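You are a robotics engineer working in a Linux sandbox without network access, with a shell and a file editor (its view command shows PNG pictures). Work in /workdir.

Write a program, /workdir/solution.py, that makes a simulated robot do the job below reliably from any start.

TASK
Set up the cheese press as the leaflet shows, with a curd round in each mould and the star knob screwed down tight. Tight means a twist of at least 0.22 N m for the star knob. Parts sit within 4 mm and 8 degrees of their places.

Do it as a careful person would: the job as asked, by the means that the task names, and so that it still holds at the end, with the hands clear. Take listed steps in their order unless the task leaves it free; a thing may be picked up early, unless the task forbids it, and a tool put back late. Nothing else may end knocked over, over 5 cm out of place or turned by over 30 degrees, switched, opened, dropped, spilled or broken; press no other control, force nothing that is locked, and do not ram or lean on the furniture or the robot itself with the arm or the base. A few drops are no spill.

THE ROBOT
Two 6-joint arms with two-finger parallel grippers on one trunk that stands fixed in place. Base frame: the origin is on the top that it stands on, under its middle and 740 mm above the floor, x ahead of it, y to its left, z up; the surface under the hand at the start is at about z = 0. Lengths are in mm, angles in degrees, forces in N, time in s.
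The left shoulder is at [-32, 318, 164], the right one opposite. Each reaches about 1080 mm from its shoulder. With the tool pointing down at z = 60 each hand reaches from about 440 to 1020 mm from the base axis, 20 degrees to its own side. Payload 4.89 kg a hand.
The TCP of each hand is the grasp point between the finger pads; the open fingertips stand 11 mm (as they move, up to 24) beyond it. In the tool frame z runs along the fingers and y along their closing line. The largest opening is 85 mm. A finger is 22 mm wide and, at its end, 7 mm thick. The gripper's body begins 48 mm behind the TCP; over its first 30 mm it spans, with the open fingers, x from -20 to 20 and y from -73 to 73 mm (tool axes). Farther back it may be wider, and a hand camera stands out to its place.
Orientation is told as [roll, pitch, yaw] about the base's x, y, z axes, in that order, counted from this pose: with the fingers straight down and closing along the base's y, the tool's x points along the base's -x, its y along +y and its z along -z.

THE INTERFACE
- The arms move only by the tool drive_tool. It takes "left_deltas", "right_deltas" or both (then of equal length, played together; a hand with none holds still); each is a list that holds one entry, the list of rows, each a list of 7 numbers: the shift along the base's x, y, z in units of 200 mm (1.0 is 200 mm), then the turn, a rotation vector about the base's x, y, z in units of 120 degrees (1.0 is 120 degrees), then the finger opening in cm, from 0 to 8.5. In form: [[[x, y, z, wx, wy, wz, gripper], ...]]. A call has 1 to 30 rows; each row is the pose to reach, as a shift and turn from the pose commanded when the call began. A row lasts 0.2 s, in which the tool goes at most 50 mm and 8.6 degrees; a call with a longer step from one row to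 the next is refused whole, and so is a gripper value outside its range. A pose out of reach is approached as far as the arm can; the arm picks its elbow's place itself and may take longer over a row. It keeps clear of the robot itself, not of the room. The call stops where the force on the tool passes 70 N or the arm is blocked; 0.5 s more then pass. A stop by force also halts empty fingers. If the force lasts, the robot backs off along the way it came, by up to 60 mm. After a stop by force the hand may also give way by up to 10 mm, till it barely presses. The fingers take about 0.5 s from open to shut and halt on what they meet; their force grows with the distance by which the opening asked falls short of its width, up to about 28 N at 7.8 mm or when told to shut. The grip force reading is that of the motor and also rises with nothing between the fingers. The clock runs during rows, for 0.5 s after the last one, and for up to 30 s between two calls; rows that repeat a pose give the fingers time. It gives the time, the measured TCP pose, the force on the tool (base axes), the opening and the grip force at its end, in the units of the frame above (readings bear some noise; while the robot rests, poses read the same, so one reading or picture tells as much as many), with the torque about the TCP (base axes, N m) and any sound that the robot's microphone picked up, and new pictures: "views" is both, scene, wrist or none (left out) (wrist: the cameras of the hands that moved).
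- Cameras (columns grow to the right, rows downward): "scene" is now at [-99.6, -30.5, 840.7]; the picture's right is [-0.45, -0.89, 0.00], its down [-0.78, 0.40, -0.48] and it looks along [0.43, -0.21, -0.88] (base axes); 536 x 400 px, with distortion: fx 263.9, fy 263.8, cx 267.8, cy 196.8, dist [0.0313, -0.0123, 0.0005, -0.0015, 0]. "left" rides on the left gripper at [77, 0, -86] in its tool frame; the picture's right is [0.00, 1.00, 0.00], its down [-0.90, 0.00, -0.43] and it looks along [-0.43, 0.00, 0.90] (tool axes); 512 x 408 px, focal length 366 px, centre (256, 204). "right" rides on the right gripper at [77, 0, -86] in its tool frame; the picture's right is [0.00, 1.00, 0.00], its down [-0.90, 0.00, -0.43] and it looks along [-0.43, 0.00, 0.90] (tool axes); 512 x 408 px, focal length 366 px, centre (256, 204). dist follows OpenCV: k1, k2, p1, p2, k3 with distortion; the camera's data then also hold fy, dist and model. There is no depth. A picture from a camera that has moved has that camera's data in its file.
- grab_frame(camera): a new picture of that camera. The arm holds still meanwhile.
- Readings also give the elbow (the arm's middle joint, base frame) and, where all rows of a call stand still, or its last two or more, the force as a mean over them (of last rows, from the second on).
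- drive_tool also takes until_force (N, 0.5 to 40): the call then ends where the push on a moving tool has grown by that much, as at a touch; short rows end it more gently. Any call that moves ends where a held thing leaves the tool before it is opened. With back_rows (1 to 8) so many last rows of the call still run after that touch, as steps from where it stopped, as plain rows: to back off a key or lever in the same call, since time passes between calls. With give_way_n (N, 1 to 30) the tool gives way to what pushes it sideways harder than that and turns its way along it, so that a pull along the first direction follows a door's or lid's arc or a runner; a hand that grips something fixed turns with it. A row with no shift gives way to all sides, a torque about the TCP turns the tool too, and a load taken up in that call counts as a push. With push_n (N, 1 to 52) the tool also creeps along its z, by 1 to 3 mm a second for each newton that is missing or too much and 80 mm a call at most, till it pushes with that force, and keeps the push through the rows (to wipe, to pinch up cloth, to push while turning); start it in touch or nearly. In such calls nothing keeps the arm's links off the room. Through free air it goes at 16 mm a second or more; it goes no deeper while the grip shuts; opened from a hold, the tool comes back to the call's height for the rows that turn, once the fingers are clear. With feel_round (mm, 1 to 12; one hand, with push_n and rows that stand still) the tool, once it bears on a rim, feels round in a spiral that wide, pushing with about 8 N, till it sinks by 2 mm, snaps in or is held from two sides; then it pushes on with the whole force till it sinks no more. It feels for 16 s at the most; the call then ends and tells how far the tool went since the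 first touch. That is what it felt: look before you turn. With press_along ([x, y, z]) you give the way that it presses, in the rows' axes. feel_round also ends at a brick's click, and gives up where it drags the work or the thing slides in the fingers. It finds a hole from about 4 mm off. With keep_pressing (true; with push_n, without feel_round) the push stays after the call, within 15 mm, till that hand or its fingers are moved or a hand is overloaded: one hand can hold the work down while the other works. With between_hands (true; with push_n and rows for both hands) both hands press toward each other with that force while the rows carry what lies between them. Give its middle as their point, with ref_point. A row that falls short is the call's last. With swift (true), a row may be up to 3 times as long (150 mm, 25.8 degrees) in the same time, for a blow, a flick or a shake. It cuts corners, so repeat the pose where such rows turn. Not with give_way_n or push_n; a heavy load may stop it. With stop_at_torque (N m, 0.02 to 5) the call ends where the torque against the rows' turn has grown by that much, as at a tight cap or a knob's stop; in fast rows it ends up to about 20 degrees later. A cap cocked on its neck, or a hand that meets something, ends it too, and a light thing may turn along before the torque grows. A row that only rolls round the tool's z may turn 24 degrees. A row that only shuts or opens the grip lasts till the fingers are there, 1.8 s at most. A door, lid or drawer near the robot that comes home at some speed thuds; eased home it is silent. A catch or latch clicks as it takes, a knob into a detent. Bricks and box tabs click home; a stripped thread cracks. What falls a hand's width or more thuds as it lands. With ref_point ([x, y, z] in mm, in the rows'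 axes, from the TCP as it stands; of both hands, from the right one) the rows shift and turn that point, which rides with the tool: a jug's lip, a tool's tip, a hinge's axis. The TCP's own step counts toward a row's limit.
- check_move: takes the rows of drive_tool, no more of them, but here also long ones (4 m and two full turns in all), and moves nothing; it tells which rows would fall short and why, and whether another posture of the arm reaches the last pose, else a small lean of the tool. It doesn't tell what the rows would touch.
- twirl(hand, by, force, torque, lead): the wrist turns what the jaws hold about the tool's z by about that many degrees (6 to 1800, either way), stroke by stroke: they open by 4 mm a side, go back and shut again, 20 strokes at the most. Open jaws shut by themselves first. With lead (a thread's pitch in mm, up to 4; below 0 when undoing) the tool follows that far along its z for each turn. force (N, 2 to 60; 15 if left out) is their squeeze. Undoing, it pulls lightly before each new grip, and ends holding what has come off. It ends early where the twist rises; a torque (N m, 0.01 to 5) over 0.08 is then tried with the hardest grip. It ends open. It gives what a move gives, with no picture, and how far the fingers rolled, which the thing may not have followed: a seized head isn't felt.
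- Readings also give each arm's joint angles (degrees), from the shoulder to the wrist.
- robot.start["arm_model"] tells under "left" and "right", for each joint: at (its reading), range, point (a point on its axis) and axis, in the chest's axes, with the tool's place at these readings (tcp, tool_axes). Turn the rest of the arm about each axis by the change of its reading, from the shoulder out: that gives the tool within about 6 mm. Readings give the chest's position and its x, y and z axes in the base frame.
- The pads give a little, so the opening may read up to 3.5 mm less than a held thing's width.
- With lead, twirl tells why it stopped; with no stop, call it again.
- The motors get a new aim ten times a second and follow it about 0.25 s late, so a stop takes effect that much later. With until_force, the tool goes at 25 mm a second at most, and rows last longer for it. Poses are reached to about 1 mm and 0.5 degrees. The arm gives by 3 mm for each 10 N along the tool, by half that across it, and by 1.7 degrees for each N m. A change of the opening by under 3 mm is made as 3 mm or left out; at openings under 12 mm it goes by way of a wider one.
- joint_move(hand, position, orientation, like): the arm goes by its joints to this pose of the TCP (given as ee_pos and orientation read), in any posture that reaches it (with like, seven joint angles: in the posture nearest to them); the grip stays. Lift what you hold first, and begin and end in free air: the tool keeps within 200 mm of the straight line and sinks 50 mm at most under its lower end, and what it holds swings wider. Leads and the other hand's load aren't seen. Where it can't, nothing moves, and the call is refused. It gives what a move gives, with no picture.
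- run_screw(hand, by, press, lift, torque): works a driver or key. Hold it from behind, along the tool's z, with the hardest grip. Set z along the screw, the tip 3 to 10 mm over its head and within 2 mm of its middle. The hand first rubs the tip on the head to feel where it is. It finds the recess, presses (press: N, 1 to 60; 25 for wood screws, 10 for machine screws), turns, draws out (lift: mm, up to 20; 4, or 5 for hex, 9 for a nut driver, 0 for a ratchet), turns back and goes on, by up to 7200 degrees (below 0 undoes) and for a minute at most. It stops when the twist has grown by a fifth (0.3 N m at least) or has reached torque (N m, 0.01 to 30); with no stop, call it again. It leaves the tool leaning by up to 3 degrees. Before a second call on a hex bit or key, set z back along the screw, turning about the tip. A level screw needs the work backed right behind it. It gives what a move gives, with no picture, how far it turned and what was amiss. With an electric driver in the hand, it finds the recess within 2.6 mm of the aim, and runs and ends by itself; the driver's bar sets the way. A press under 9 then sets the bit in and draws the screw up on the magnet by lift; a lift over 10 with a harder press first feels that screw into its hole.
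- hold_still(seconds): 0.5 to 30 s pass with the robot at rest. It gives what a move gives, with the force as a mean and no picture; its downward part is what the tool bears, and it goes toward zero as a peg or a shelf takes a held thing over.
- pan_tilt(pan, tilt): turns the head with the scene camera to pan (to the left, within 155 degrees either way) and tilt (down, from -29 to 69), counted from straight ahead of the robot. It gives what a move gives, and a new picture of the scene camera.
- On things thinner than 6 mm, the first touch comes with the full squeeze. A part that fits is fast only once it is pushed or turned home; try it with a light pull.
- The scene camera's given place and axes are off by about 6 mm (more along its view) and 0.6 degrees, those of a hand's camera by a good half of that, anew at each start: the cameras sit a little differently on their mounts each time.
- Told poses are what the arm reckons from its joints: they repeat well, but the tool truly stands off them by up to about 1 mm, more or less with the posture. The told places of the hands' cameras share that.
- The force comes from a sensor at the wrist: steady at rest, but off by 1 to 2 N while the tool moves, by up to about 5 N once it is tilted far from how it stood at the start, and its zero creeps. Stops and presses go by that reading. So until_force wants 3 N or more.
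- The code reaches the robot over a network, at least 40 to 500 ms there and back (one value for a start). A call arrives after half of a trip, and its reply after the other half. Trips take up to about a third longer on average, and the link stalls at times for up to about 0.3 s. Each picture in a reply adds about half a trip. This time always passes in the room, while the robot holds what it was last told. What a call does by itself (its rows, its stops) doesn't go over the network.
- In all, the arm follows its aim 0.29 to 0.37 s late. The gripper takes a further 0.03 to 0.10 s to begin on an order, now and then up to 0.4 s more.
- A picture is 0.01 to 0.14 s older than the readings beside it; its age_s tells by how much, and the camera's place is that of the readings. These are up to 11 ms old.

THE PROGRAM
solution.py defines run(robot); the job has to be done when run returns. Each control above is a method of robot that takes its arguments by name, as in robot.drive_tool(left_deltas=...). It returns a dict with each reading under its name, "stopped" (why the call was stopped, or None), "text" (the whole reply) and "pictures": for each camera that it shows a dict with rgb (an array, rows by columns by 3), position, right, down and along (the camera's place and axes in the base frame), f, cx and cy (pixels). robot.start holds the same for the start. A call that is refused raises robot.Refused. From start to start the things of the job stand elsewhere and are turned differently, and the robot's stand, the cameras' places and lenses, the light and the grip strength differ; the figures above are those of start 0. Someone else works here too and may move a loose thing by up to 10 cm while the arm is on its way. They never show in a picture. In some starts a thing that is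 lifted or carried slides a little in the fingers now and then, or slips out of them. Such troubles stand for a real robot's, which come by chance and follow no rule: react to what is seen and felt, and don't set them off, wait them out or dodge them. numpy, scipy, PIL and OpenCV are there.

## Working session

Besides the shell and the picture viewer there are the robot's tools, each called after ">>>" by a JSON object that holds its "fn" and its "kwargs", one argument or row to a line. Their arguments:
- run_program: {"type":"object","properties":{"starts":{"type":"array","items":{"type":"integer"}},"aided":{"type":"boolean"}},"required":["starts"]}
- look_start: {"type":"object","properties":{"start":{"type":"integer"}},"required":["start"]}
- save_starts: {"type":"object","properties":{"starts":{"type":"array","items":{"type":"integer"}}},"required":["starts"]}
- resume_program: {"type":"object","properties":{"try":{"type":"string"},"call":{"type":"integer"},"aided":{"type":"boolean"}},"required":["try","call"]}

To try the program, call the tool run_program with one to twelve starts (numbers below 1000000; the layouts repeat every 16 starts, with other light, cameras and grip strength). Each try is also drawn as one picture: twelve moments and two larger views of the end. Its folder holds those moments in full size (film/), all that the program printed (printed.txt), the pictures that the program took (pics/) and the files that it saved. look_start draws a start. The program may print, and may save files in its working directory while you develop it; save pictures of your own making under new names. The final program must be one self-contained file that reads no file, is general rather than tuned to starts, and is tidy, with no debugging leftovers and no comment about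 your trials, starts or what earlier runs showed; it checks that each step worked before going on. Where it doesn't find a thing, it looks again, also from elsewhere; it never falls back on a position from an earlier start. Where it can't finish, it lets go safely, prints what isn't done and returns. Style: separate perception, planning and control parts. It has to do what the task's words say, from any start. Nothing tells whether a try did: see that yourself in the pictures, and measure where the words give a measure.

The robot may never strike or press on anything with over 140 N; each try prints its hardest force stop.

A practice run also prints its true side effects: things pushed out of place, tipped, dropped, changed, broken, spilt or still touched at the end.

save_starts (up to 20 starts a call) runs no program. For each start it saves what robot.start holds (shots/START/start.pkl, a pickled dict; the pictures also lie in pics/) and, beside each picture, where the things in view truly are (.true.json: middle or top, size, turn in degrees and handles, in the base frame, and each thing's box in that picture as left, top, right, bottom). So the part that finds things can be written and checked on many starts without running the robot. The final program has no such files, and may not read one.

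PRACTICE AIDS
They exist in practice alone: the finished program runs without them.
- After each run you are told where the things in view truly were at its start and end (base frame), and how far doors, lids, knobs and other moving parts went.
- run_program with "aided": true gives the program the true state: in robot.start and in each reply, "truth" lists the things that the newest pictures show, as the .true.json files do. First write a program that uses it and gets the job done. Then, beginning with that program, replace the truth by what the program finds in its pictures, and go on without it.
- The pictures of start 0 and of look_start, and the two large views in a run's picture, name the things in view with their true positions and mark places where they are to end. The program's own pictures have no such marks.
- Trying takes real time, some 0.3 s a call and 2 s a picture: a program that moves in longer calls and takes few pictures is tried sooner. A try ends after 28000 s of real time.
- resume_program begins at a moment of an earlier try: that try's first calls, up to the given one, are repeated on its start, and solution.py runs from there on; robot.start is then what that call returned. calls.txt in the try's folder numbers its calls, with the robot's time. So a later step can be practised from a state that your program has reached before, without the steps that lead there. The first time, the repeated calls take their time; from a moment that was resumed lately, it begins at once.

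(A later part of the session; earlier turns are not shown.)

```bash
cd /workdir/dev/src; cat 16_stock.py 20_kin.py
```

```text
# =============================================================================
# PERCEPTION: taking stock of the table and keeping track of things
# =============================================================================

INVENTORY = {  # how many there are and the least score to believe in one; large things come first
    "leaflet": (1, 0.3), "base": (1, 0.35), "pan": (1, 0.3), "board": (1, 0.3), "slate": (1, 0.28), "bar": (1, 0.35),
    "mould": (2, 0.35), "follower": (2, 0.25), "curd": (2, 0.25), "knob": (1, 0.19), "washer": (1, 0.25),
    "spring": (1, 0.12)}
MOUNT_SPREAD = np.array([4.0, 4.0, 4.0, 0.5, 0.5, 0.5])
COARSE_TO_FINE = (12, 9, 7, 5, 4, 3, 2, 2, 2)
GOOD_SHARE, SURE_SHARE = 0.45, 0.7
CLUTTER_HEIGHT = 120.0


class TableMap:
    """A grid over the table that tells where the views show it bare and where they show something on it."""
    PITCH = 10.0

    def __init__(self, room, views):
        steps = np.arange(-1300.0, 1301.0, self.PITCH)
        self.cells = at_height(np.dstack(np.meshgrid(steps, steps)), 0.0)
        self.on_table = room.within_edges(self.cells).min(axis=-1) > 10
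        self.views, self.shown = views, [self.where(view.shows) for view in views]
        self.bare = np.any([ndimage.binary_erosion(shown & self.where(view.bare), np.ones((3, 3)))
                            for view, shown in zip(views, self.shown)], axis=0)
        self.busy = np.any(self.shown, axis=0) & ~self.bare

    def where(self, test, among=None):
        result = (self.on_table if among is None else among).copy()
        result[result] = test(self.cells[result])
        return result

    def busy_region(self, spacing):
        busy = self.cells[self.busy][:, :2]
        if not len(busy):
            return busy
        cells = lattice(*(np.arange(low, high, spacing) for low, high in zip(busy.min(axis=0), busy.max(axis=0))))
        return cells[np.isfinite(cKDTree(busy).query(cells, distance_upper_bound=0.8 * self.PITCH)[0])]

    def open_cells(self):
        """A coarse choice of the cells that lie well within bare stretches."""
        return self.cells[::3, ::3][ndimage.binary_erosion(self.bare, iterations=4)[::3, ::3]][:, :2]

    def clutter(self, things):
        """Heaps of points round whatever stands there that is none of the things. Wide ones are taken to be tall."""
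        strange = np.zeros_like(self.busy)
        for view, shown in zip(self.views, self.shown):
            left = shown & self.busy
            for thing in things:
                left &= ~self.where(lambda cells: hidden(view.pose[:3, 3], cells, thing.pose, SHAPES[thing.kind], 12.0), left)
            strange |= left
        labels, count = ndimage.label(ndimage.binary_opening(strange, np.ones((4, 4))))
        heaps = []
        for label in range(1, count + 1):
            patch = self.cells[labels == label][:, :2]
            height = np.clip(1.3 * np.ptp(patch, axis=0).max(), CLUTTER_HEIGHT, LEAFLET_RIDGE[2])
            heaps.append(np.vstack([at_height(patch, z) for z in np.linspace(15, height, 7)]))
        return heaps


def resting_spread(thing, others):
    """How far a thing at rest may be from its pose. Across the edge of another thing it may lean."""
    tilt = tilt_of(thing.pose)
    step = min(15.0, tilt / 2, abs(tilt - LYING_TILT.get(thing.kind, 0.0)) / 2)
    for other in others if thing.kind in STEPS else ():
        if other is not thing and other.kind != "leaflet":
            foot = SHAPES[other.kind][0]
            gaps = plan_distance(moved(inverse(other.pose), thing.points()), foot)
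            if gaps.min() < (1 if other.kind in SUPPORTS else -1) and gaps.max() > 0:
                step = max(step, 6.0, min(other.pose[2, 3] + foot[6], 24.0))
    rise, lean = max(0.4, step / 3), max(0.05, step)
    if is_lying(thing):
        return np.array([rise, 4.0, 4.0, max(6.0, lean), lean, 0.01])
    return np.array([4.0, 4.0, rise, lean, lean, 4.0 * (thing.kind in SYMMETRY) + 0.01])


def in_line_with(thing, pose, eye):
    """A thing with the axes and height of another pose, where it seems to be at the same place from an eye."""
    middle, sight = Thing(thing.kind, pose).middle, eye - thing.middle
    return Thing(thing.kind, shift(*(thing.middle - middle + sight / sight[2] * (middle - thing.middle)[2])) @ pose)


def tumbled(thing, eye):
    """A round thing with its axis in all directions."""
    return [in_line_with(thing, grounded(thing.kind, turn(z=yaw) @ turn(y=tilt)), eye)
            for tilt in range(30, 91 if thing.kind in REVERSIBLE else 181, 30)
            for yaw in np.linspace(0, 360, max(1, round(12 * np.sin(np.radians(tilt)))), endpoint=False)]


def propped_up(thing, others, eye):
    """A thing as it would lie on the low things under it or near by."""
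    pose, points = standing(*thing.pose[:2, 3], 0.0, yaw_of(thing.pose)), SKINS[thing.kind]
    sole = points[points[:, 2] < 1.5] * (1, 1, 0)
    heights = np.zeros(len(sole))
    for other in others:
        for slab in SHAPES[other.kind] if other.kind != "leaflet" else ():
            top = other.pose[2, 3] + slab[6]
            if top < 60:
                under = plan_distance(moved(inverse(other.pose) @ pose, sole), slab) < 3
                heights[under] = np.maximum(heights[under], top)
    slope_x, slope_y, z = linprog(UP, -(sole + UP), -heights, bounds=(None, None)).x
    return in_line_with(thing, pose @ shift(z=z) @ turn(*np.degrees(np.arctan([slope_y, -slope_x]))), eye)


def settle(thing, views, others):
    """Fits a thing at rest to views, without letting it sink into the table. Gives the share of its edges found."""
    spread = resting_spread(thing, others)
    share = fit([thing], [spread], views, others, COARSE_TO_FINE)[0]
    if spread[2] > 1:
        thing.pose = shift(z=max(0.0, -thing.points()[:, 2].min())) @ thing.pose
        share = fit([thing], [np.minimum(spread, (4, 4, 0.6, 2, 2, 4))], views, others, COARSE_TO_FINE[3:])[0]
    return share


def calibrate(views, things):
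    """Fits the things and one camera's place on its hand together. Gives that place."""
    sharp = [thing for thing in things if thing.kind not in ("leaflet", "spring") and not is_lying(thing)]
    if sharp:
        fit(sharp, [resting_spread(thing, things) for thing in sharp], views, things, COARSE_TO_FINE, MOUNT_SPREAD)
    return views[0].mount


def take_stock(room, views, overviews=()):
    """Adds to the room the things that it lacks and that the views show."""
    table = TableMap(room, views)
    for kind, (count, least) in INVENTORY.items():
        if len(room.all(kind)) < count:
            chosen = [*views, *(overviews if kind == "leaflet" else ())]
            found = [(score * room.trust(thing), thing) for score, thing in search(kind, chosen, table.busy_region, room.things, count)]
            for score, thing in sorted(found, key=lambda pair: -pair[0]):
                gaps = [np.linalg.norm(thing.middle - other.middle) for other in room.all(kind)]
                if score > least and len(gaps) < count and min(gaps, default=np.inf) > elbow_room(kind):
                    room.add(thing)
    return table


def square_round(point, half):
    return lambda spacing: lattice(*[np.arange(-half, half + 0.1, spacing)] * 2) + point[:2]


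def locate(thing, views, things, reach=130.0):
    """Fits a thing to the views, at its last place or else at likely ones near it. Tells whether it was found."""
    others = [other for other in things if other is not thing]

    def fitted(guess, bonus=0.0):
        share = settle(guess, views, others)
        return share + bonus, share, guess

    def best():
        return max(results, key=lambda result: result[0])

    results, eye = [fitted(Thing(thing.kind, thing.pose))], np.mean([view.pose[:3, 3] for view in views], axis=0)
    if best()[1] < SURE_SHARE or is_lying(thing):
        found = search(thing.kind, views, square_round(thing.middle, reach), others)[:4]
        results += [fitted(guess, score / 2) for score, guess in found if score > 0.8 * INVENTORY[thing.kind][1]]
    merit, share, guess = best()
    if share < SURE_SHARE and thing.kind in LYING_TILT and thing.kind != "spring":
        tries = sorted(map(fitted, tumbled(guess, eye)), key=lambda result: -result[0])
        tries = [fitted(tried, merit - share - 0.08) for _, _, tried in tries[:4]]
        results += [result for result in tries if result[1] > SURE_SHARE - 0.1]
    for _ in range(2):
        merit, share, guess = best()
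        if share < SURE_SHARE + 0.08 and thing.kind in STEPS and not is_lying(guess):
            propped = propped_up(guess, others, eye)
            if np.abs(propped.points() - guess.points()).max() > 2:
                results.append(fitted(propped, merit - share - 0.03))
    _, share, guess = best()
    note("locate", thing.kind, [np.round(result[:2], 2).tolist() for result in results])
    if share > GOOD_SHARE:
        thing.pose = nearest_twin(guess, thing.pose)
    return share > GOOD_SHARE


def is_still_there(thing, view, things):
    """Whether a close view shows a thing at its pose."""
    probe, others = Thing(thing.kind, thing.pose), [other for other in things if other is not thing]
    share = fit([probe], [resting_spread(probe, others)], [view], others, (8, 6, 4, 3, 3, 3))[0]
    note("down", round(share, 2), (probe.middle - thing.middle))
    return share > 0.35 and np.linalg.norm(probe.middle - thing.middle) < 5


def colour_share(thing, view, others):
    """How much of a thing's top has the right colour in a view."""
    points = moved(thing.pose, np.vstack([top_face(slab, 2.0, 2.0) for slab in SHAPES[thing.kind]]) + 0.3 * UP)
    seen = view.shows(points)
    for other in [thing, *others]:
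        seen &= ~hidden(view.pose[:3, 3], points, other.pose, SHAPES[other.kind])
    return colour_likeness(sample(view.colours, view.pixels(points[seen])), thing.kind).sum() / (seen.sum() + 10)


def seated_part(kind, seat, views, things):
    """The part that the views show on a seat, or None. Within a mould, edges are unsure and the colour decides."""
    parts = [Thing(kind, seat @ turn(z=yaw)) for yaw in (range(0, 60, 10) if kind == "knob" else (0,))]
    shares = [fit([part], [upright_spread(kind, 2.0, 0.7, 0.5)], views, things, COARSE_TO_FINE[2:])[0] for part in parts]
    part, share = parts[np.argmax(shares)], max(shares)
    note("placed", len(views), round(share, 2), (part.pose - seat)[:3, 3], turn_between(seat, part.pose), [round(float(colour_share(part, view, things)), 2) for view in views])
    if kind in ("curd", "follower"):
        present = share > 0.35 and max(colour_share(part, view, things) for view in views) > 0.5
    else:
        present = share > 0.55
    if not present or np.linalg.norm((part.pose - seat)[:3, 3]) > 4.5:
        return None
    return Thing(kind, standing(*part.pose[:2, 3], seat[2, 3], yaw_of(part.pose)))


def nearest_twin(thing, pose):
    """Of the poses in which a thing looks the same, the one nearest to a given pose. If it lies, its y is level."""
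    own = thing.pose
    if thing.kind in REVERSIBLE and own[:3, 2] @ (UP + 0.2 * pose[:3, 2]) < 0:
        own = own @ end_for_end(thing.kind)
    if is_lying(Thing(thing.kind, own)):
        return own @ turn(z=np.degrees(np.arctan2(-own[2, 1], -own[2, 0])))
    yaw = yaw_of(inverse(own) @ pose)
    return own @ turn(z=yaw - (wrapped(yaw, SYMMETRY[thing.kind]) if thing.kind in SYMMETRY else 0))


def upright_spread(kind, aside, along, lean):
    """How far a thing may be off: across its axis, along it, and in its lean and its turn."""
    return np.array([aside, aside, along, lean, lean, 2.0 * (kind in SYMMETRY) + 0.01])


def place_in_hand(load, view):
    """Fits a held thing to its hand's view. Gives the share of its edges found, and its pose in tool axes.

    It is taken to have slid only where that fits clearly better.
    """
    squashed = view.tool @ np.diag([1, (view.opening + 0.5) / 48 if load.kind == "curd" else 1, 1, 1])

    def fitted(guess, along, lean, handicap):
        thing = Thing(load.kind, squashed @ guess)
        share = fit([thing], [upright_spread(load.kind, 2.0, along, lean)], [view], (), COARSE_TO_FINE)[0]
        return share - handicap, inverse(squashed) @ thing.pose

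    results = [fitted(load.pose, 0.1, 0.1, 0.0), fitted(load.pose, 2.5, 3.0, 0.2 if load.kind == "spring" else 0.1)]
    if max(share for share, _ in results) < 0.55:
        pinch = shift(z=finger_reach(view.opening) - 6)
        results += [fitted(pinch @ turn(y=swing) @ inverse(pinch) @ load.pose @ shift(z=-sunk), 2.5, 3.0, 0.15)
                    for sunk, swing in lattice([0, 5, 10], [0, -8, 8, -18, 18])[1:]]
    share, pose = max(results, key=lambda result: result[0])
    note("held", [round(float(r[0]), 2) for r in results[:2]], len(results), round(share, 2), (pose - load.pose)[:3, 3], turn_between(load.pose, pose), view.opening)
    return share, pose
# =============================================================================
# PLANNING: arm kinematics and clearances
# =============================================================================

FOOT = {"left": np.array([60.0, 420.0, 164.0]), "right": np.array([60.0, -420.0, 164.0])}
SIDE = {"left": -1.0, "right": 1.0}
UPPER_ARM, FOREARM, WRIST_ASIDE, WRIST_AHEAD, WRIST_TO_TCP = 425.0, 392.0, 134.0, 100.0, 242.1
JOINT_LOW = np.array([-167.0, -92.0, 8.0, -63.0, 15.0, -172.0])
JOINT_HIGH = np.array([167.0, 109.0, 162.5, 270.0, 165.0, 172.0])


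def arm_skeleton(hand, joints):
    """Joint centres, link directions and the tool pose for rows of six joint angles."""
    q = np.radians(np.atleast_2d(joints))
    side = SIDE[hand]
    cos, sin = np.cos(q[:, :1] * side), np.sin(q[:, :1] * side)
    ahead = np.hstack([cos, sin, 0 * cos])
    aside = side * np.hstack([-sin, cos, 0 * cos])
    lean, bend = q[:, 1:2], q[:, 1:2] + q[:, 2:3]
    pitch = bend - q[:, 3:4]
    elbow = FOOT[hand] + UPPER_ARM * (ahead * np.sin(lean) + UP * np.cos(lean))
    wrist = elbow + FOREARM * (ahead * np.sin(bend) + UP * np.cos(bend))
    out = ahead * np.cos(pitch) - UP * np.sin(pitch)
    back = ahead * np.sin(pitch) + UP * np.cos(pitch)
    z = aside * np.cos(q[:, 4:5]) - back * np.sin(q[:, 4:5])
    roll = side * q[:, 5:6]
    x = -out * np.cos(roll) - np.cross(z, out) * np.sin(roll)
    knuckle = wrist + WRIST_ASIDE * aside + WRIST_AHEAD * out
    tool = np.tile(np.eye(4), (len(q), 1, 1))
    tool[:, :3, :] = np.stack([x, np.cross(z, x), z, knuckle + WRIST_TO_TCP * z], axis=-1)
    return SimpleNamespace(aside=aside, elbow=elbow, wrist=wrist, out=out, knuckle=knuckle, tool=tool)


def tool_poses(hand, joints):
    return arm_skeleton(hand, joints).tool


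def joint_angles(hand, tools):
    """Elbow-up joint angles for tool poses; rows of NaN where a pose is out of reach."""
    tools = np.reshape(tools, (-1, 4, 4))
    side = SIDE[hand]
    x, z = tools[:, :3, 0], tools[:, :3, 2]
    knuckle = tools[:, :3, 3] - WRIST_TO_TCP * z - FOOT[hand]
    with np.errstate(invalid="ignore", divide="ignore"):
        heading = np.arctan2(knuckle[:, 1], knuckle[:, 0])
        heading -= side * np.arcsin(WRIST_ASIDE / np.hypot(knuckle[:, 0], knuckle[:, 1]))
        ahead = np.stack([np.cos(heading), np.sin(heading), 0 * heading], axis=1)
        aside = side * np.cross(UP, ahead)
        swing = np.arccos(np.clip(dot(z, aside), -1, 1))
        pitch = np.arctan2(-dot(z, ahead), -z[:, 2])
        out = ahead * np.cos(pitch)[:, None] - UP * np.sin(pitch)[:, None]
        wrist = knuckle - WRIST_AHEAD * out
        reach, height = dot(wrist, ahead), wrist[:, 2]
        elbow = np.arccos((reach ** 2 + height ** 2 - UPPER_ARM ** 2 - FOREARM ** 2) / (2 * UPPER_ARM * FOREARM))
        lean = np.arctan2(reach, height) - np.arctan2(FOREARM * np.sin(elbow), UPPER_ARM + FOREARM * np.cos(elbow))
        roll = np.arctan2(-dot(x, np.cross(z, out)), -dot(x, out))
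        q = np.degrees(np.stack([side * heading, lean, elbow, lean + elbow - pitch, swing, side * roll], axis=1))
        q[:, 0] = wrapped(q[:, 0])
        q[~within_limits(q, 0.0)] = np.nan
    return q


def within_limits(joints, spare=3.0):
    return ((joints >= JOINT_LOW + spare) & (joints <= JOINT_HIGH - spare)).all(axis=-1)


def arm_capsules(hand, joints, opening=WIDE_OPEN, load=None):
    """Both ends and the radii of capsules round an arm: seven for its links, then those of its hand and load."""
    s = arm_skeleton(hand, joints)
    foot = np.broadcast_to(FOOT[hand], s.elbow.shape)
    links = [(foot - 140 * UP, foot + 20 * UP, 66),
             (foot + 38 * s.aside, foot + 158 * s.aside, 61),
             (foot + 138 * s.aside, s.elbow + 138 * s.aside, 52),
             (s.elbow + 27 * s.aside, s.elbow + 150 * s.aside, 58),
             (s.elbow + 7 * s.aside, s.wrist + 7 * s.aside, 40),
             (s.wrist - 13 * s.aside, s.wrist + 127 * s.aside, 41),
             (s.knuckle - 110 * s.out, s.knuckle + 10 * s.out, 41)]
    half = opening / 2
    carried = [((0, 0, -262), (0, 0, -110), 42), ((0, -50, -70), (0, 50, -70), 24),
               ((0, -half - 12, -32), (0, half + 12, -32), 21), ((0, -half, 8), (0, half, 8), 16),
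               ((35, 0, -116), (81, 0, -99), 21), ((-42, 0, -110), (-42, 0, -92), 22)]
    for one, other, radius in carried + ([load.capsule()] if load else []):
        links.append((moved(s.tool, np.array(one, float)), moved(s.tool, np.array(other, float)), radius))
    ones, others, radii = zip(*links)
    return np.stack(ones, axis=1), np.stack(others, axis=1), np.array(radii, float)


def segment_gaps(a0, a1, b0, b1):
    """Shortest distances between two sets of line segments."""
    u, v, w = a1 - a0, b1 - b0, a0 - b0
    uu, uv, vv, uw, vw = dot(u, u) + 1e-9, dot(u, v), dot(v, v) + 1e-9, dot(u, w), dot(v, w)
    s = np.clip((uv * vw - vv * uw) / (uu * vv - uv ** 2 + 1e-6), 0, 1)
    t = np.clip((uv * s + vw) / vv, 0, 1)
    s = np.clip((uv * t - uw) / uu, 0, 1)
    return np.linalg.norm(w + s[..., None] * u - t[..., None] * v, axis=-1)


def capsule_gaps(first, second):
    """Per row, the least gap between any capsule of the first set and any of the second."""
    (a0, a1, ra), (b0, b1, rb) = first, second
    gaps = segment_gaps(a0[..., :, None, :], a1[..., :, None, :], b0[..., None, :, :], b1[..., None, :, :])
    return (gaps - ra[:, None] - rb[None, :]).min(axis=(-2, -1))


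def some(capsules, which):
    return capsules[0][..., which, :], capsules[1][..., which, :], capsules[2][which]


def spheres(capsules):
    """Centres and radii of spheres that fill capsules."""
    ones, others, radii = capsules
    counts = np.ceil(np.linalg.norm(ones[0] - others[0], axis=-1) / (0.8 * radii)).astype(int) + 1
    which = np.repeat(np.arange(len(radii)), counts)
    shares = np.concatenate([np.linspace(0, 1, count) for count in counts])[:, None]
    return ones[:, which] + shares * (others - ones)[:, which], radii[which]


def body_gaps(hand, arm):
    """Per row, the least gap of an arm's capsules to each other and to the other arm's foot."""
    other_foot = some(arm_capsules(OTHER[hand], np.zeros(6)), slice(0, 1))
    return np.min([capsule_gaps(some(arm, slice(6, None)), some(arm, slice(0, 3))),
                   capsule_gaps(some(arm, slice(8, None)), some(arm, slice(4, 5))),
                   capsule_gaps(some(arm, slice(3, None)), other_foot)], axis=0)


def arm_gaps(hand, joints, other_arm):
    """Per row of joints, the gap between that arm, less its foot, and the other arm in any of its postures."""
    ones, others, radii = some(arm_capsules(hand, joints), slice(1, None))
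    return capsule_gaps((ones[:, None], others[:, None], radii), some(other_arm, slice(1, None))).min(axis=1)
```

```bash
cd /workdir/dev/src; cat 25_room.py 27_survey.py 32_press.py
```

```text
HIGH_TRAVEL, LOW_TRAVEL = 290.0, 70.0


class Room:
    """What is known of the surroundings: the table's edges, the things on it and other clutter."""

    def __init__(self, edges):
        self.edges = edges
        self.things, self.mistakes = [], []
        self.clutter = [self.far_strip()]
        self.bare_cells = np.zeros((0, 2))
        self.travel_height = HIGH_TRAVEL

    def far_strip(self):
        """Points over the table's far side. Tall things are assumed there until the table has been mapped."""
        far = np.argmin(self.edges[:, 2] + np.roll(self.edges[:, 2], 2) - self.edges[:, 0])
        points = at_height(lattice(*[np.arange(-1300.0, 1301.0, 20.0)] * 2), CLUTTER_HEIGHT)
        insets = self.within_edges(points)
        return points[(insets.min(axis=1) > 0) & (insets[:, far] < 230)]

    def add(self, thing):
        """Enters a thing, in place of any clutter that it accounts for."""
        self.things.append(thing)
        self.clutter = [heap for heap in self.clutter if np.linalg.norm((heap.mean(axis=0) - thing.middle)[:2]) > 40
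                        or thing.kind == "leaflet"]

    def trust(self, thing):
        """How much a sighting counts, given how often such a thing turned out not to be at that place."""
        return 0.6 ** sum(mistake.kind == thing.kind and np.linalg.norm(mistake.middle - thing.middle) < 40
                          for mistake in self.mistakes)

    def all(self, kind):
        return [thing for thing in self.things if thing.kind == kind]

    def obstacles(self, without=()):
        points = [thing.points() for thing in self.things if thing not in without]
        return cKDTree(np.vstack([*points, *self.clutter, MAST_SKIN]))

    def within_edges(self, points):
        return self.edges[:, 2] - points[..., :2] @ self.edges[:, :2].T

    def wall_gaps(self, points):
        """A wall is assumed at each edge of the table; behind the robot it is assumed farther out."""
        return (self.within_edges(points) + 300 * (self.edges[:, 0] < -0.3)).min(axis=-1)

    def floor(self, points):
        """The least height for free travel; beyond the table there may be furniture."""
        return np.where(self.within_edges(points).min(axis=-1) > -60, self.travel_height, HIGH_TRAVEL)


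class Space:
    """Where one arm may go. Its methods give margins in mm; below zero a posture is ruled out."""

    def __init__(self, room, hand, without=(), other_joints=None):
        self.room, self.hand = room, hand
        self.obstacles = room.obstacles(without)
        self.other_arm = None if other_joints is None else arm_capsules(OTHER[hand], other_joints)

    def margins(self, arm, bulky, own_gap=22.0):
        """Margins of an arm's capsules, of which only the bulky ones are compared with things on the table."""
        centres, radii = spheres(some(arm, slice(1, None)))
        margins = [body_gaps(self.hand, arm) - own_gap, capsule_gaps(some(arm, slice(2, None)), MAST_CAPSULES) - 14,
                   (self.room.wall_gaps(centres) - radii).min(axis=1) - 35]
        if self.other_arm is not None:
            margins.append(capsule_gaps(some(arm, slice(1, None)), self.other_arm) - 32)
        centres, radii = spheres(some(arm, bulky))
        gaps = self.obstacles.query(centres, distance_upper_bound=120.0)[0] - radii
        margins += [gaps.min(axis=1) - 10, (centres[..., 2] - radii).min(axis=1) - 15]
        return np.min(margins, axis=0).clip(None, 30)

    def travel_margins(self, joints, opening=WIDE_OPEN, load=None):
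        """Margins for moving freely, well above the loose things."""
        joints = np.atleast_2d(joints)
        reachable = np.isfinite(joints).all(axis=1)
        arm = arm_capsules(self.hand, np.nan_to_num(joints), opening, load)
        ones, others, radii = some(arm, slice(4, None))
        heights = np.min([(ends[..., 2] - radii - self.room.floor(ends)).min(axis=1) for ends in (ones, others)], axis=0)
        return np.where(reachable, np.minimum(self.margins(arm, slice(1, None)), heights), -1e3)

    def way_margins(self, joints, opening, load=None):
        """Margins of straight ways, given as rows of postures, that lead from among the things up into free air."""
        arm = arm_capsules(self.hand, np.nan_to_num(joints).reshape(-1, 6))
        margins = self.margins(arm, slice(1, 7), own_gap=16.0).reshape(len(joints), -1).min(axis=1)
        return np.minimum(margins, 30 + 2 * self.travel_margins(joints[:, -1], opening, load).clip(None, 0))

    def hand_gap(self, tools, slabs):
        """The least gap, over some poses, between the hand's true shape and what it could come down on."""
        corners = np.vstack([at_height(outline(slab, 50.0)[0], z) for slab in slabs for z in slab[5:7]])
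        gap = 30.0
        for tool in tools:
            lowest = moved(tool, corners)[:, 2].min()
            near = self.obstacles.data[self.obstacles.query_ball_point(moved(tool, -85 * UP), 135.0)]
            near = moved(inverse(tool), near[near[:, 2] > lowest - 0.8])
            gap = slab_distance(near, slabs).min(initial=gap) if lowest > 0.5 else -1.0
            if gap < 0:
                break
        return gap

    def load_gap(self, tools, load):
        """The least gap, over some poses, between what the hand holds and anything else."""
        points = moved(tools[:, None], load.points())
        return min(30.0, self.obstacles.query(points, distance_upper_bound=30.0)[0].min())

    def thing_gap(self, thing):
        """The gap between a thing and anything else but what it stands on."""
        near = self.obstacles.data[self.obstacles.query_ball_point(thing.middle, 150.0)]
        near = near[near[:, 2] > thing.points()[:, 2].min() + 2]
        return slab_distance(moved(inverse(thing.pose), near), SHAPES[thing.kind]).min(initial=30.0)

    def route(self, start, goal, opening=WIDE_OPEN, load=None, caution=0.0):
        """Postures to pass through in straight joint moves, from one posture to another, with a margin to spare."""
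        ends = np.array([start, goal])
        slack = np.minimum(self.travel_margins(ends, opening, load) - caution, 0) - 1

        def free(one, other):
            joints = np.linspace(one, other, int(joint_distance(one, other) / 15) + 2)
            near_end = joint_distance(joints[:, None], ends) < 150
            return (self.travel_margins(joints, opening, load) >= caution + (near_end * slack).min(axis=1)).all()

        if free(start, goal):
            return ends
        random = np.random.default_rng()
        raised = [joint_angles(self.hand, shift(z=z) @ tool_poses(self.hand, ends)) for z in (50, 100, 170, 250)]
        for count, spread, headings in ((80, 1.0, 0), (0, 0.0, 2), (0, 0.0, 5), (150, 1.5, 3), (400, 2.5, 5)):
            nodes = start + random.uniform(-0.1, 1.1, (count, 1)) * (goal - start)
            folds = folded(np.linspace(start[0], goal[0], headings), np.linspace(start[5], goal[5], min(headings, 3)))
            nodes = np.vstack([nodes + spread * random.normal(size=(count, 4)) @ DETOURS, folds, *raised])
            nodes = nodes[within_limits(nodes, 0.0)]
            nodes = np.vstack([ends, nodes[self.travel_margins(nodes, opening, load) > caution + 4]])
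            chain = shortest_chain(nodes, free, patience=100 + 60 * headings)
            if chain is not None:
                return nodes[chain]
        raise Trouble(f"there is no free way for the {self.hand} arm")


FOLDS = ((0, 90), (-12, 100), (-22, 62), (-24, 90), (-35, 115), (-5, 40))
DETOURS = np.array([[25.0, 0, 0, 0, 0, 0], [0, 16, 0, 16, 0, 0], [0, 0, 18, 18, 0, 0], [0, 0, 0, 0, 0, 40]])


def folded(headings, rolls):
    """Postures with the hand drawn in and high, pointing down."""
    return np.reshape([[heading, lean, bend, lean + bend, 90.0, roll]
                       for heading in headings for roll in rolls for lean, bend in FOLDS], (-1, 6))


def joint_distance(one, other):
    """Roughly how far, in mm, some part of the arm goes between two postures."""
    return np.linalg.norm((one - other) * (13.0, 13.0, 10.0, 6.0, 5.0, 3.0), axis=-1)


def shortest_chain(nodes, free, patience):
    """Indices of a short chain of free steps from the first node to the second; steps are checked on demand."""
    lengths = joint_distance(nodes[:, None], nodes) + 60
    checked = set()
    for _ in range(patience):
        before = dijkstra(lengths, indices=0, return_predecessors=True)[1]
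        chain = [1]
        while chain[0] > 0:
            chain.insert(0, before[chain[0]])
        if chain[0] < 0:
            return None
        steps = [step for step in zip(chain, chain[1:]) if step not in checked]
        for one, other in steps:
            if not free(nodes[one], nodes[other]):
                lengths[one, other] = lengths[other, one] = 0
                break
            checked.add((one, other))
        else:
            return chain
    return None
class Survey:
    """Chooses high viewpoints, one after another, until the table has been seen all over."""

    def __init__(self, room, optics):
        self.room, self.optics = room, optics
        steps = np.arange(-1200.0, 1201.0, 30.0)
        cells = at_height(lattice(steps, steps), 0.0)
        from_feet = np.min([np.linalg.norm((cells - FOOT[hand])[:, :2], axis=1) for hand in HANDS], axis=0)
        on_table = room.within_edges(cells).min(axis=1) > 20
        self.cells = cells[on_table & (from_feet > 95) & (from_feet < 950) & (np.hypot(*cells.T[:2]) > 55)]
        self.need = np.ones(len(self.cells))
        self.joints, self.shown = np.zeros((0, 6)), np.zeros((0, len(self.cells)))

    def shown_by(self, camera):
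        return camera.shows(self.cells + 10 * UP, 25) & camera.shows(self.cells + 40 * UP, 15)

    def note(self, view, worth=1.0):
        """Lowers the need to see what a view has shown, and most where it shows the bare table."""
        shown = self.shown_by(view)
        bare = view.bare(self.cells[:, None] + at_height(lattice(*[np.arange(-28.0, 29.0, 7.0)] * 2), 0.0)).all(axis=1)
        self.need[shown & bare] *= 0.05
        self.need[shown] *= 1 - 0.75 * worth

    def prepare(self, hand, other_joints):
        """Lists the postures that look down from high up, and which cells each one shows."""
        spots = self.cells[(self.cells[:, :2] % 90 == 0).all(axis=1)]
        tools = np.array([shift(x, y, 335.0) @ pointing_down(yaw + 30 * (index % 2), 25.0)
                          for index, (x, y, _) in enumerate(spots) for yaw in range(0, 360, 60)])
        joints = joint_angles(hand, tools)
        free = Space(self.room, hand, other_joints=other_joints).travel_margins(joints) > 18
        ones, others, radii = some(arm_capsules(hand, joints[free]), slice(0, 3))
        other_ones, other_others, _ = some(arm_capsules(OTHER[hand], other_joints), slice(0, 3))
        cameras = [Camera(tool @ self.optics[hand].camera_in_tool, self.optics[hand].lens, tool,
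                          capsules=[(one, other, radii), (other_ones[0], other_others[0], radii)])
                   for tool, one, other in zip(tools[free], ones, others)]
        self.joints = joints[free]
        self.shown = np.reshape([self.shown_by(camera) for camera in cameras], (-1, len(self.cells)))

    def next_posture(self, now, least_gain):
        """The posture most worth a picture, if one is left."""
        gains = self.shown @ self.need
        if not (gains > least_gain).any():
            return None
        best = np.argmax(np.where(gains > least_gain, gains / (joint_distance(self.joints, now) + 1200), 0))
        self.shown[joint_distance(self.joints, self.joints[best]) < 100] = False
        return self.joints[best]


def postures_round(space, thing):
    """Postures that look at a thing from all round, from near and far, in the order of the wrist's roll."""
    top, postures = (*thing.middle[:2], thing.points()[:, 2].max()), []
    for sector in range(6):
        tools = np.array([shift(*top) @ pointing_down(60 * sector + yaw) @ shift(-aside, 0, -height)
                          for height in ((70.0, 110.0), (150.0, 110.0))[sector % 2]
                          for aside in (35.0, 0.0, 70.0) for yaw in (0, 20, -20)])
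        joints = joint_angles(space.hand, tools)
        postures += list(joints[space.travel_margins(joints) > 5][:1])
    return np.reshape(sorted(postures, key=lambda posture: posture[5]), (-1, 6))


def calibration_postures(space, things):
    """Postures round the first of the large things that can be looked at from nearly all sides."""
    best = np.zeros((0, 6))
    large = [thing for kind in INVENTORY if kind != "leaflet" for thing in things if thing.kind == kind]
    for thing in large[:5]:
        if len(best) < 5:
            best = max(best, postures_round(space, thing), key=len)
    return best


def viewing_posture(space, hover, load, guides, optics):
    """A posture near a pose from which the tops of some things show past the load."""
    tops = np.vstack([thinned(moved(guide.pose, points[points[:, 2] > points[:, 2].max() - 13]), 20)
                      for guide in guides for points in [EDGES[guide.kind][0]]])
    offsets = lattice([0.0, -35.0, -70.0], [0.0, -30.0, 30.0, -60.0, 60.0])
    ahead = unit(hover[:3, 0] * (1, 1, 0))
    tools = np.array([shift(*(x * ahead + y * np.cross(UP, ahead))) @ hover for x, y in offsets])
    joints, merits = joint_angles(space.hand, tools), -np.linalg.norm(offsets, axis=1) / 400
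    for index, tool in enumerate(tools):
        camera = Camera(tool @ optics.camera_in_tool, optics.lens, tool, GRIPS[load.kind].width)
        merits[index] += np.mean(camera.shows(tops, 30) & ~hidden(camera.pose[:3, 3], tops, tool @ load.pose, SHAPES[load.kind], 8.0))
    margins = space.travel_margins(joints, GRIPS[load.kind].width, load)
    return joints[np.argmax(merits - 10 * (margins < min(0, margins[0])))]
# =============================================================================
# PLANNING: what goes where on the press
# =============================================================================

STEPS = ("pan", "mould", "mould", "curd", "curd", "follower", "follower", "bar", "spring", "washer", "knob")
SEAT_HEIGHT = {"pan": 25.0, "mould": 29.0, "curd": 32.5, "follower": 78.5,
               "bar": 112.5, "spring": 128.5, "washer": 158.5, "knob": 167.0}
ENTRY_HEIGHT = {"mould": 37.0, "curd": 85.0, "follower": 85.0}
RELEASE_ABOVE_SEAT = {"curd": 20.5, "knob": 8.0}


class Press:
    """The base and the parts that are on it so far."""

    def __init__(self):
        self.base = None
        self.parts = {}
        self.in_doubt = False

    def sides(self, kind):
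        """The free places for a kind: either side of the post, or on it."""
        return [side for side in ((-1, 1) if STEPS.count(kind) == 2 else (0,)) if (kind, side) not in self.parts]

    def guides(self, kind, side):
        """The things that a part has to fit onto or into."""
        if kind == "mould":
            return [self.parts["pan", 0]]
        if kind in ("curd", "follower"):
            return [self.parts["mould", side]]
        return [self.base] + ([self.parts["follower", -1], self.parts["follower", 1]] if kind == "bar" else [])

    def seat(self, kind, side):
        """The pose in which a part belongs."""
        guides = self.guides(kind, side)
        x, y, _ = moved(guides[0].pose, np.array([side * SEAT_OFFSET * (kind == "mould"), 0.0, 0.0]))
        yaw = yaw_of(self.base.pose)
        if kind == "bar":
            along = guides[2].pose[:2, 3] - guides[1].pose[:2, 3]
            yaw = np.degrees(np.arctan2(along[1], along[0]))
        return standing(x, y, self.base.pose[2, 3] + SEAT_HEIGHT[kind], yaw)

    def goal(self, kind, side):
        """The poses in which the hand may let go of a part."""
        pose = shift(z=RELEASE_ABOVE_SEAT.get(kind, 0.0)) @ self.seat(kind, side)
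        return SimpleNamespace(poses=pose @ yaws(180 if kind in ("pan", "bar") else 15), clear_of=POST_TOP, side=side)
```

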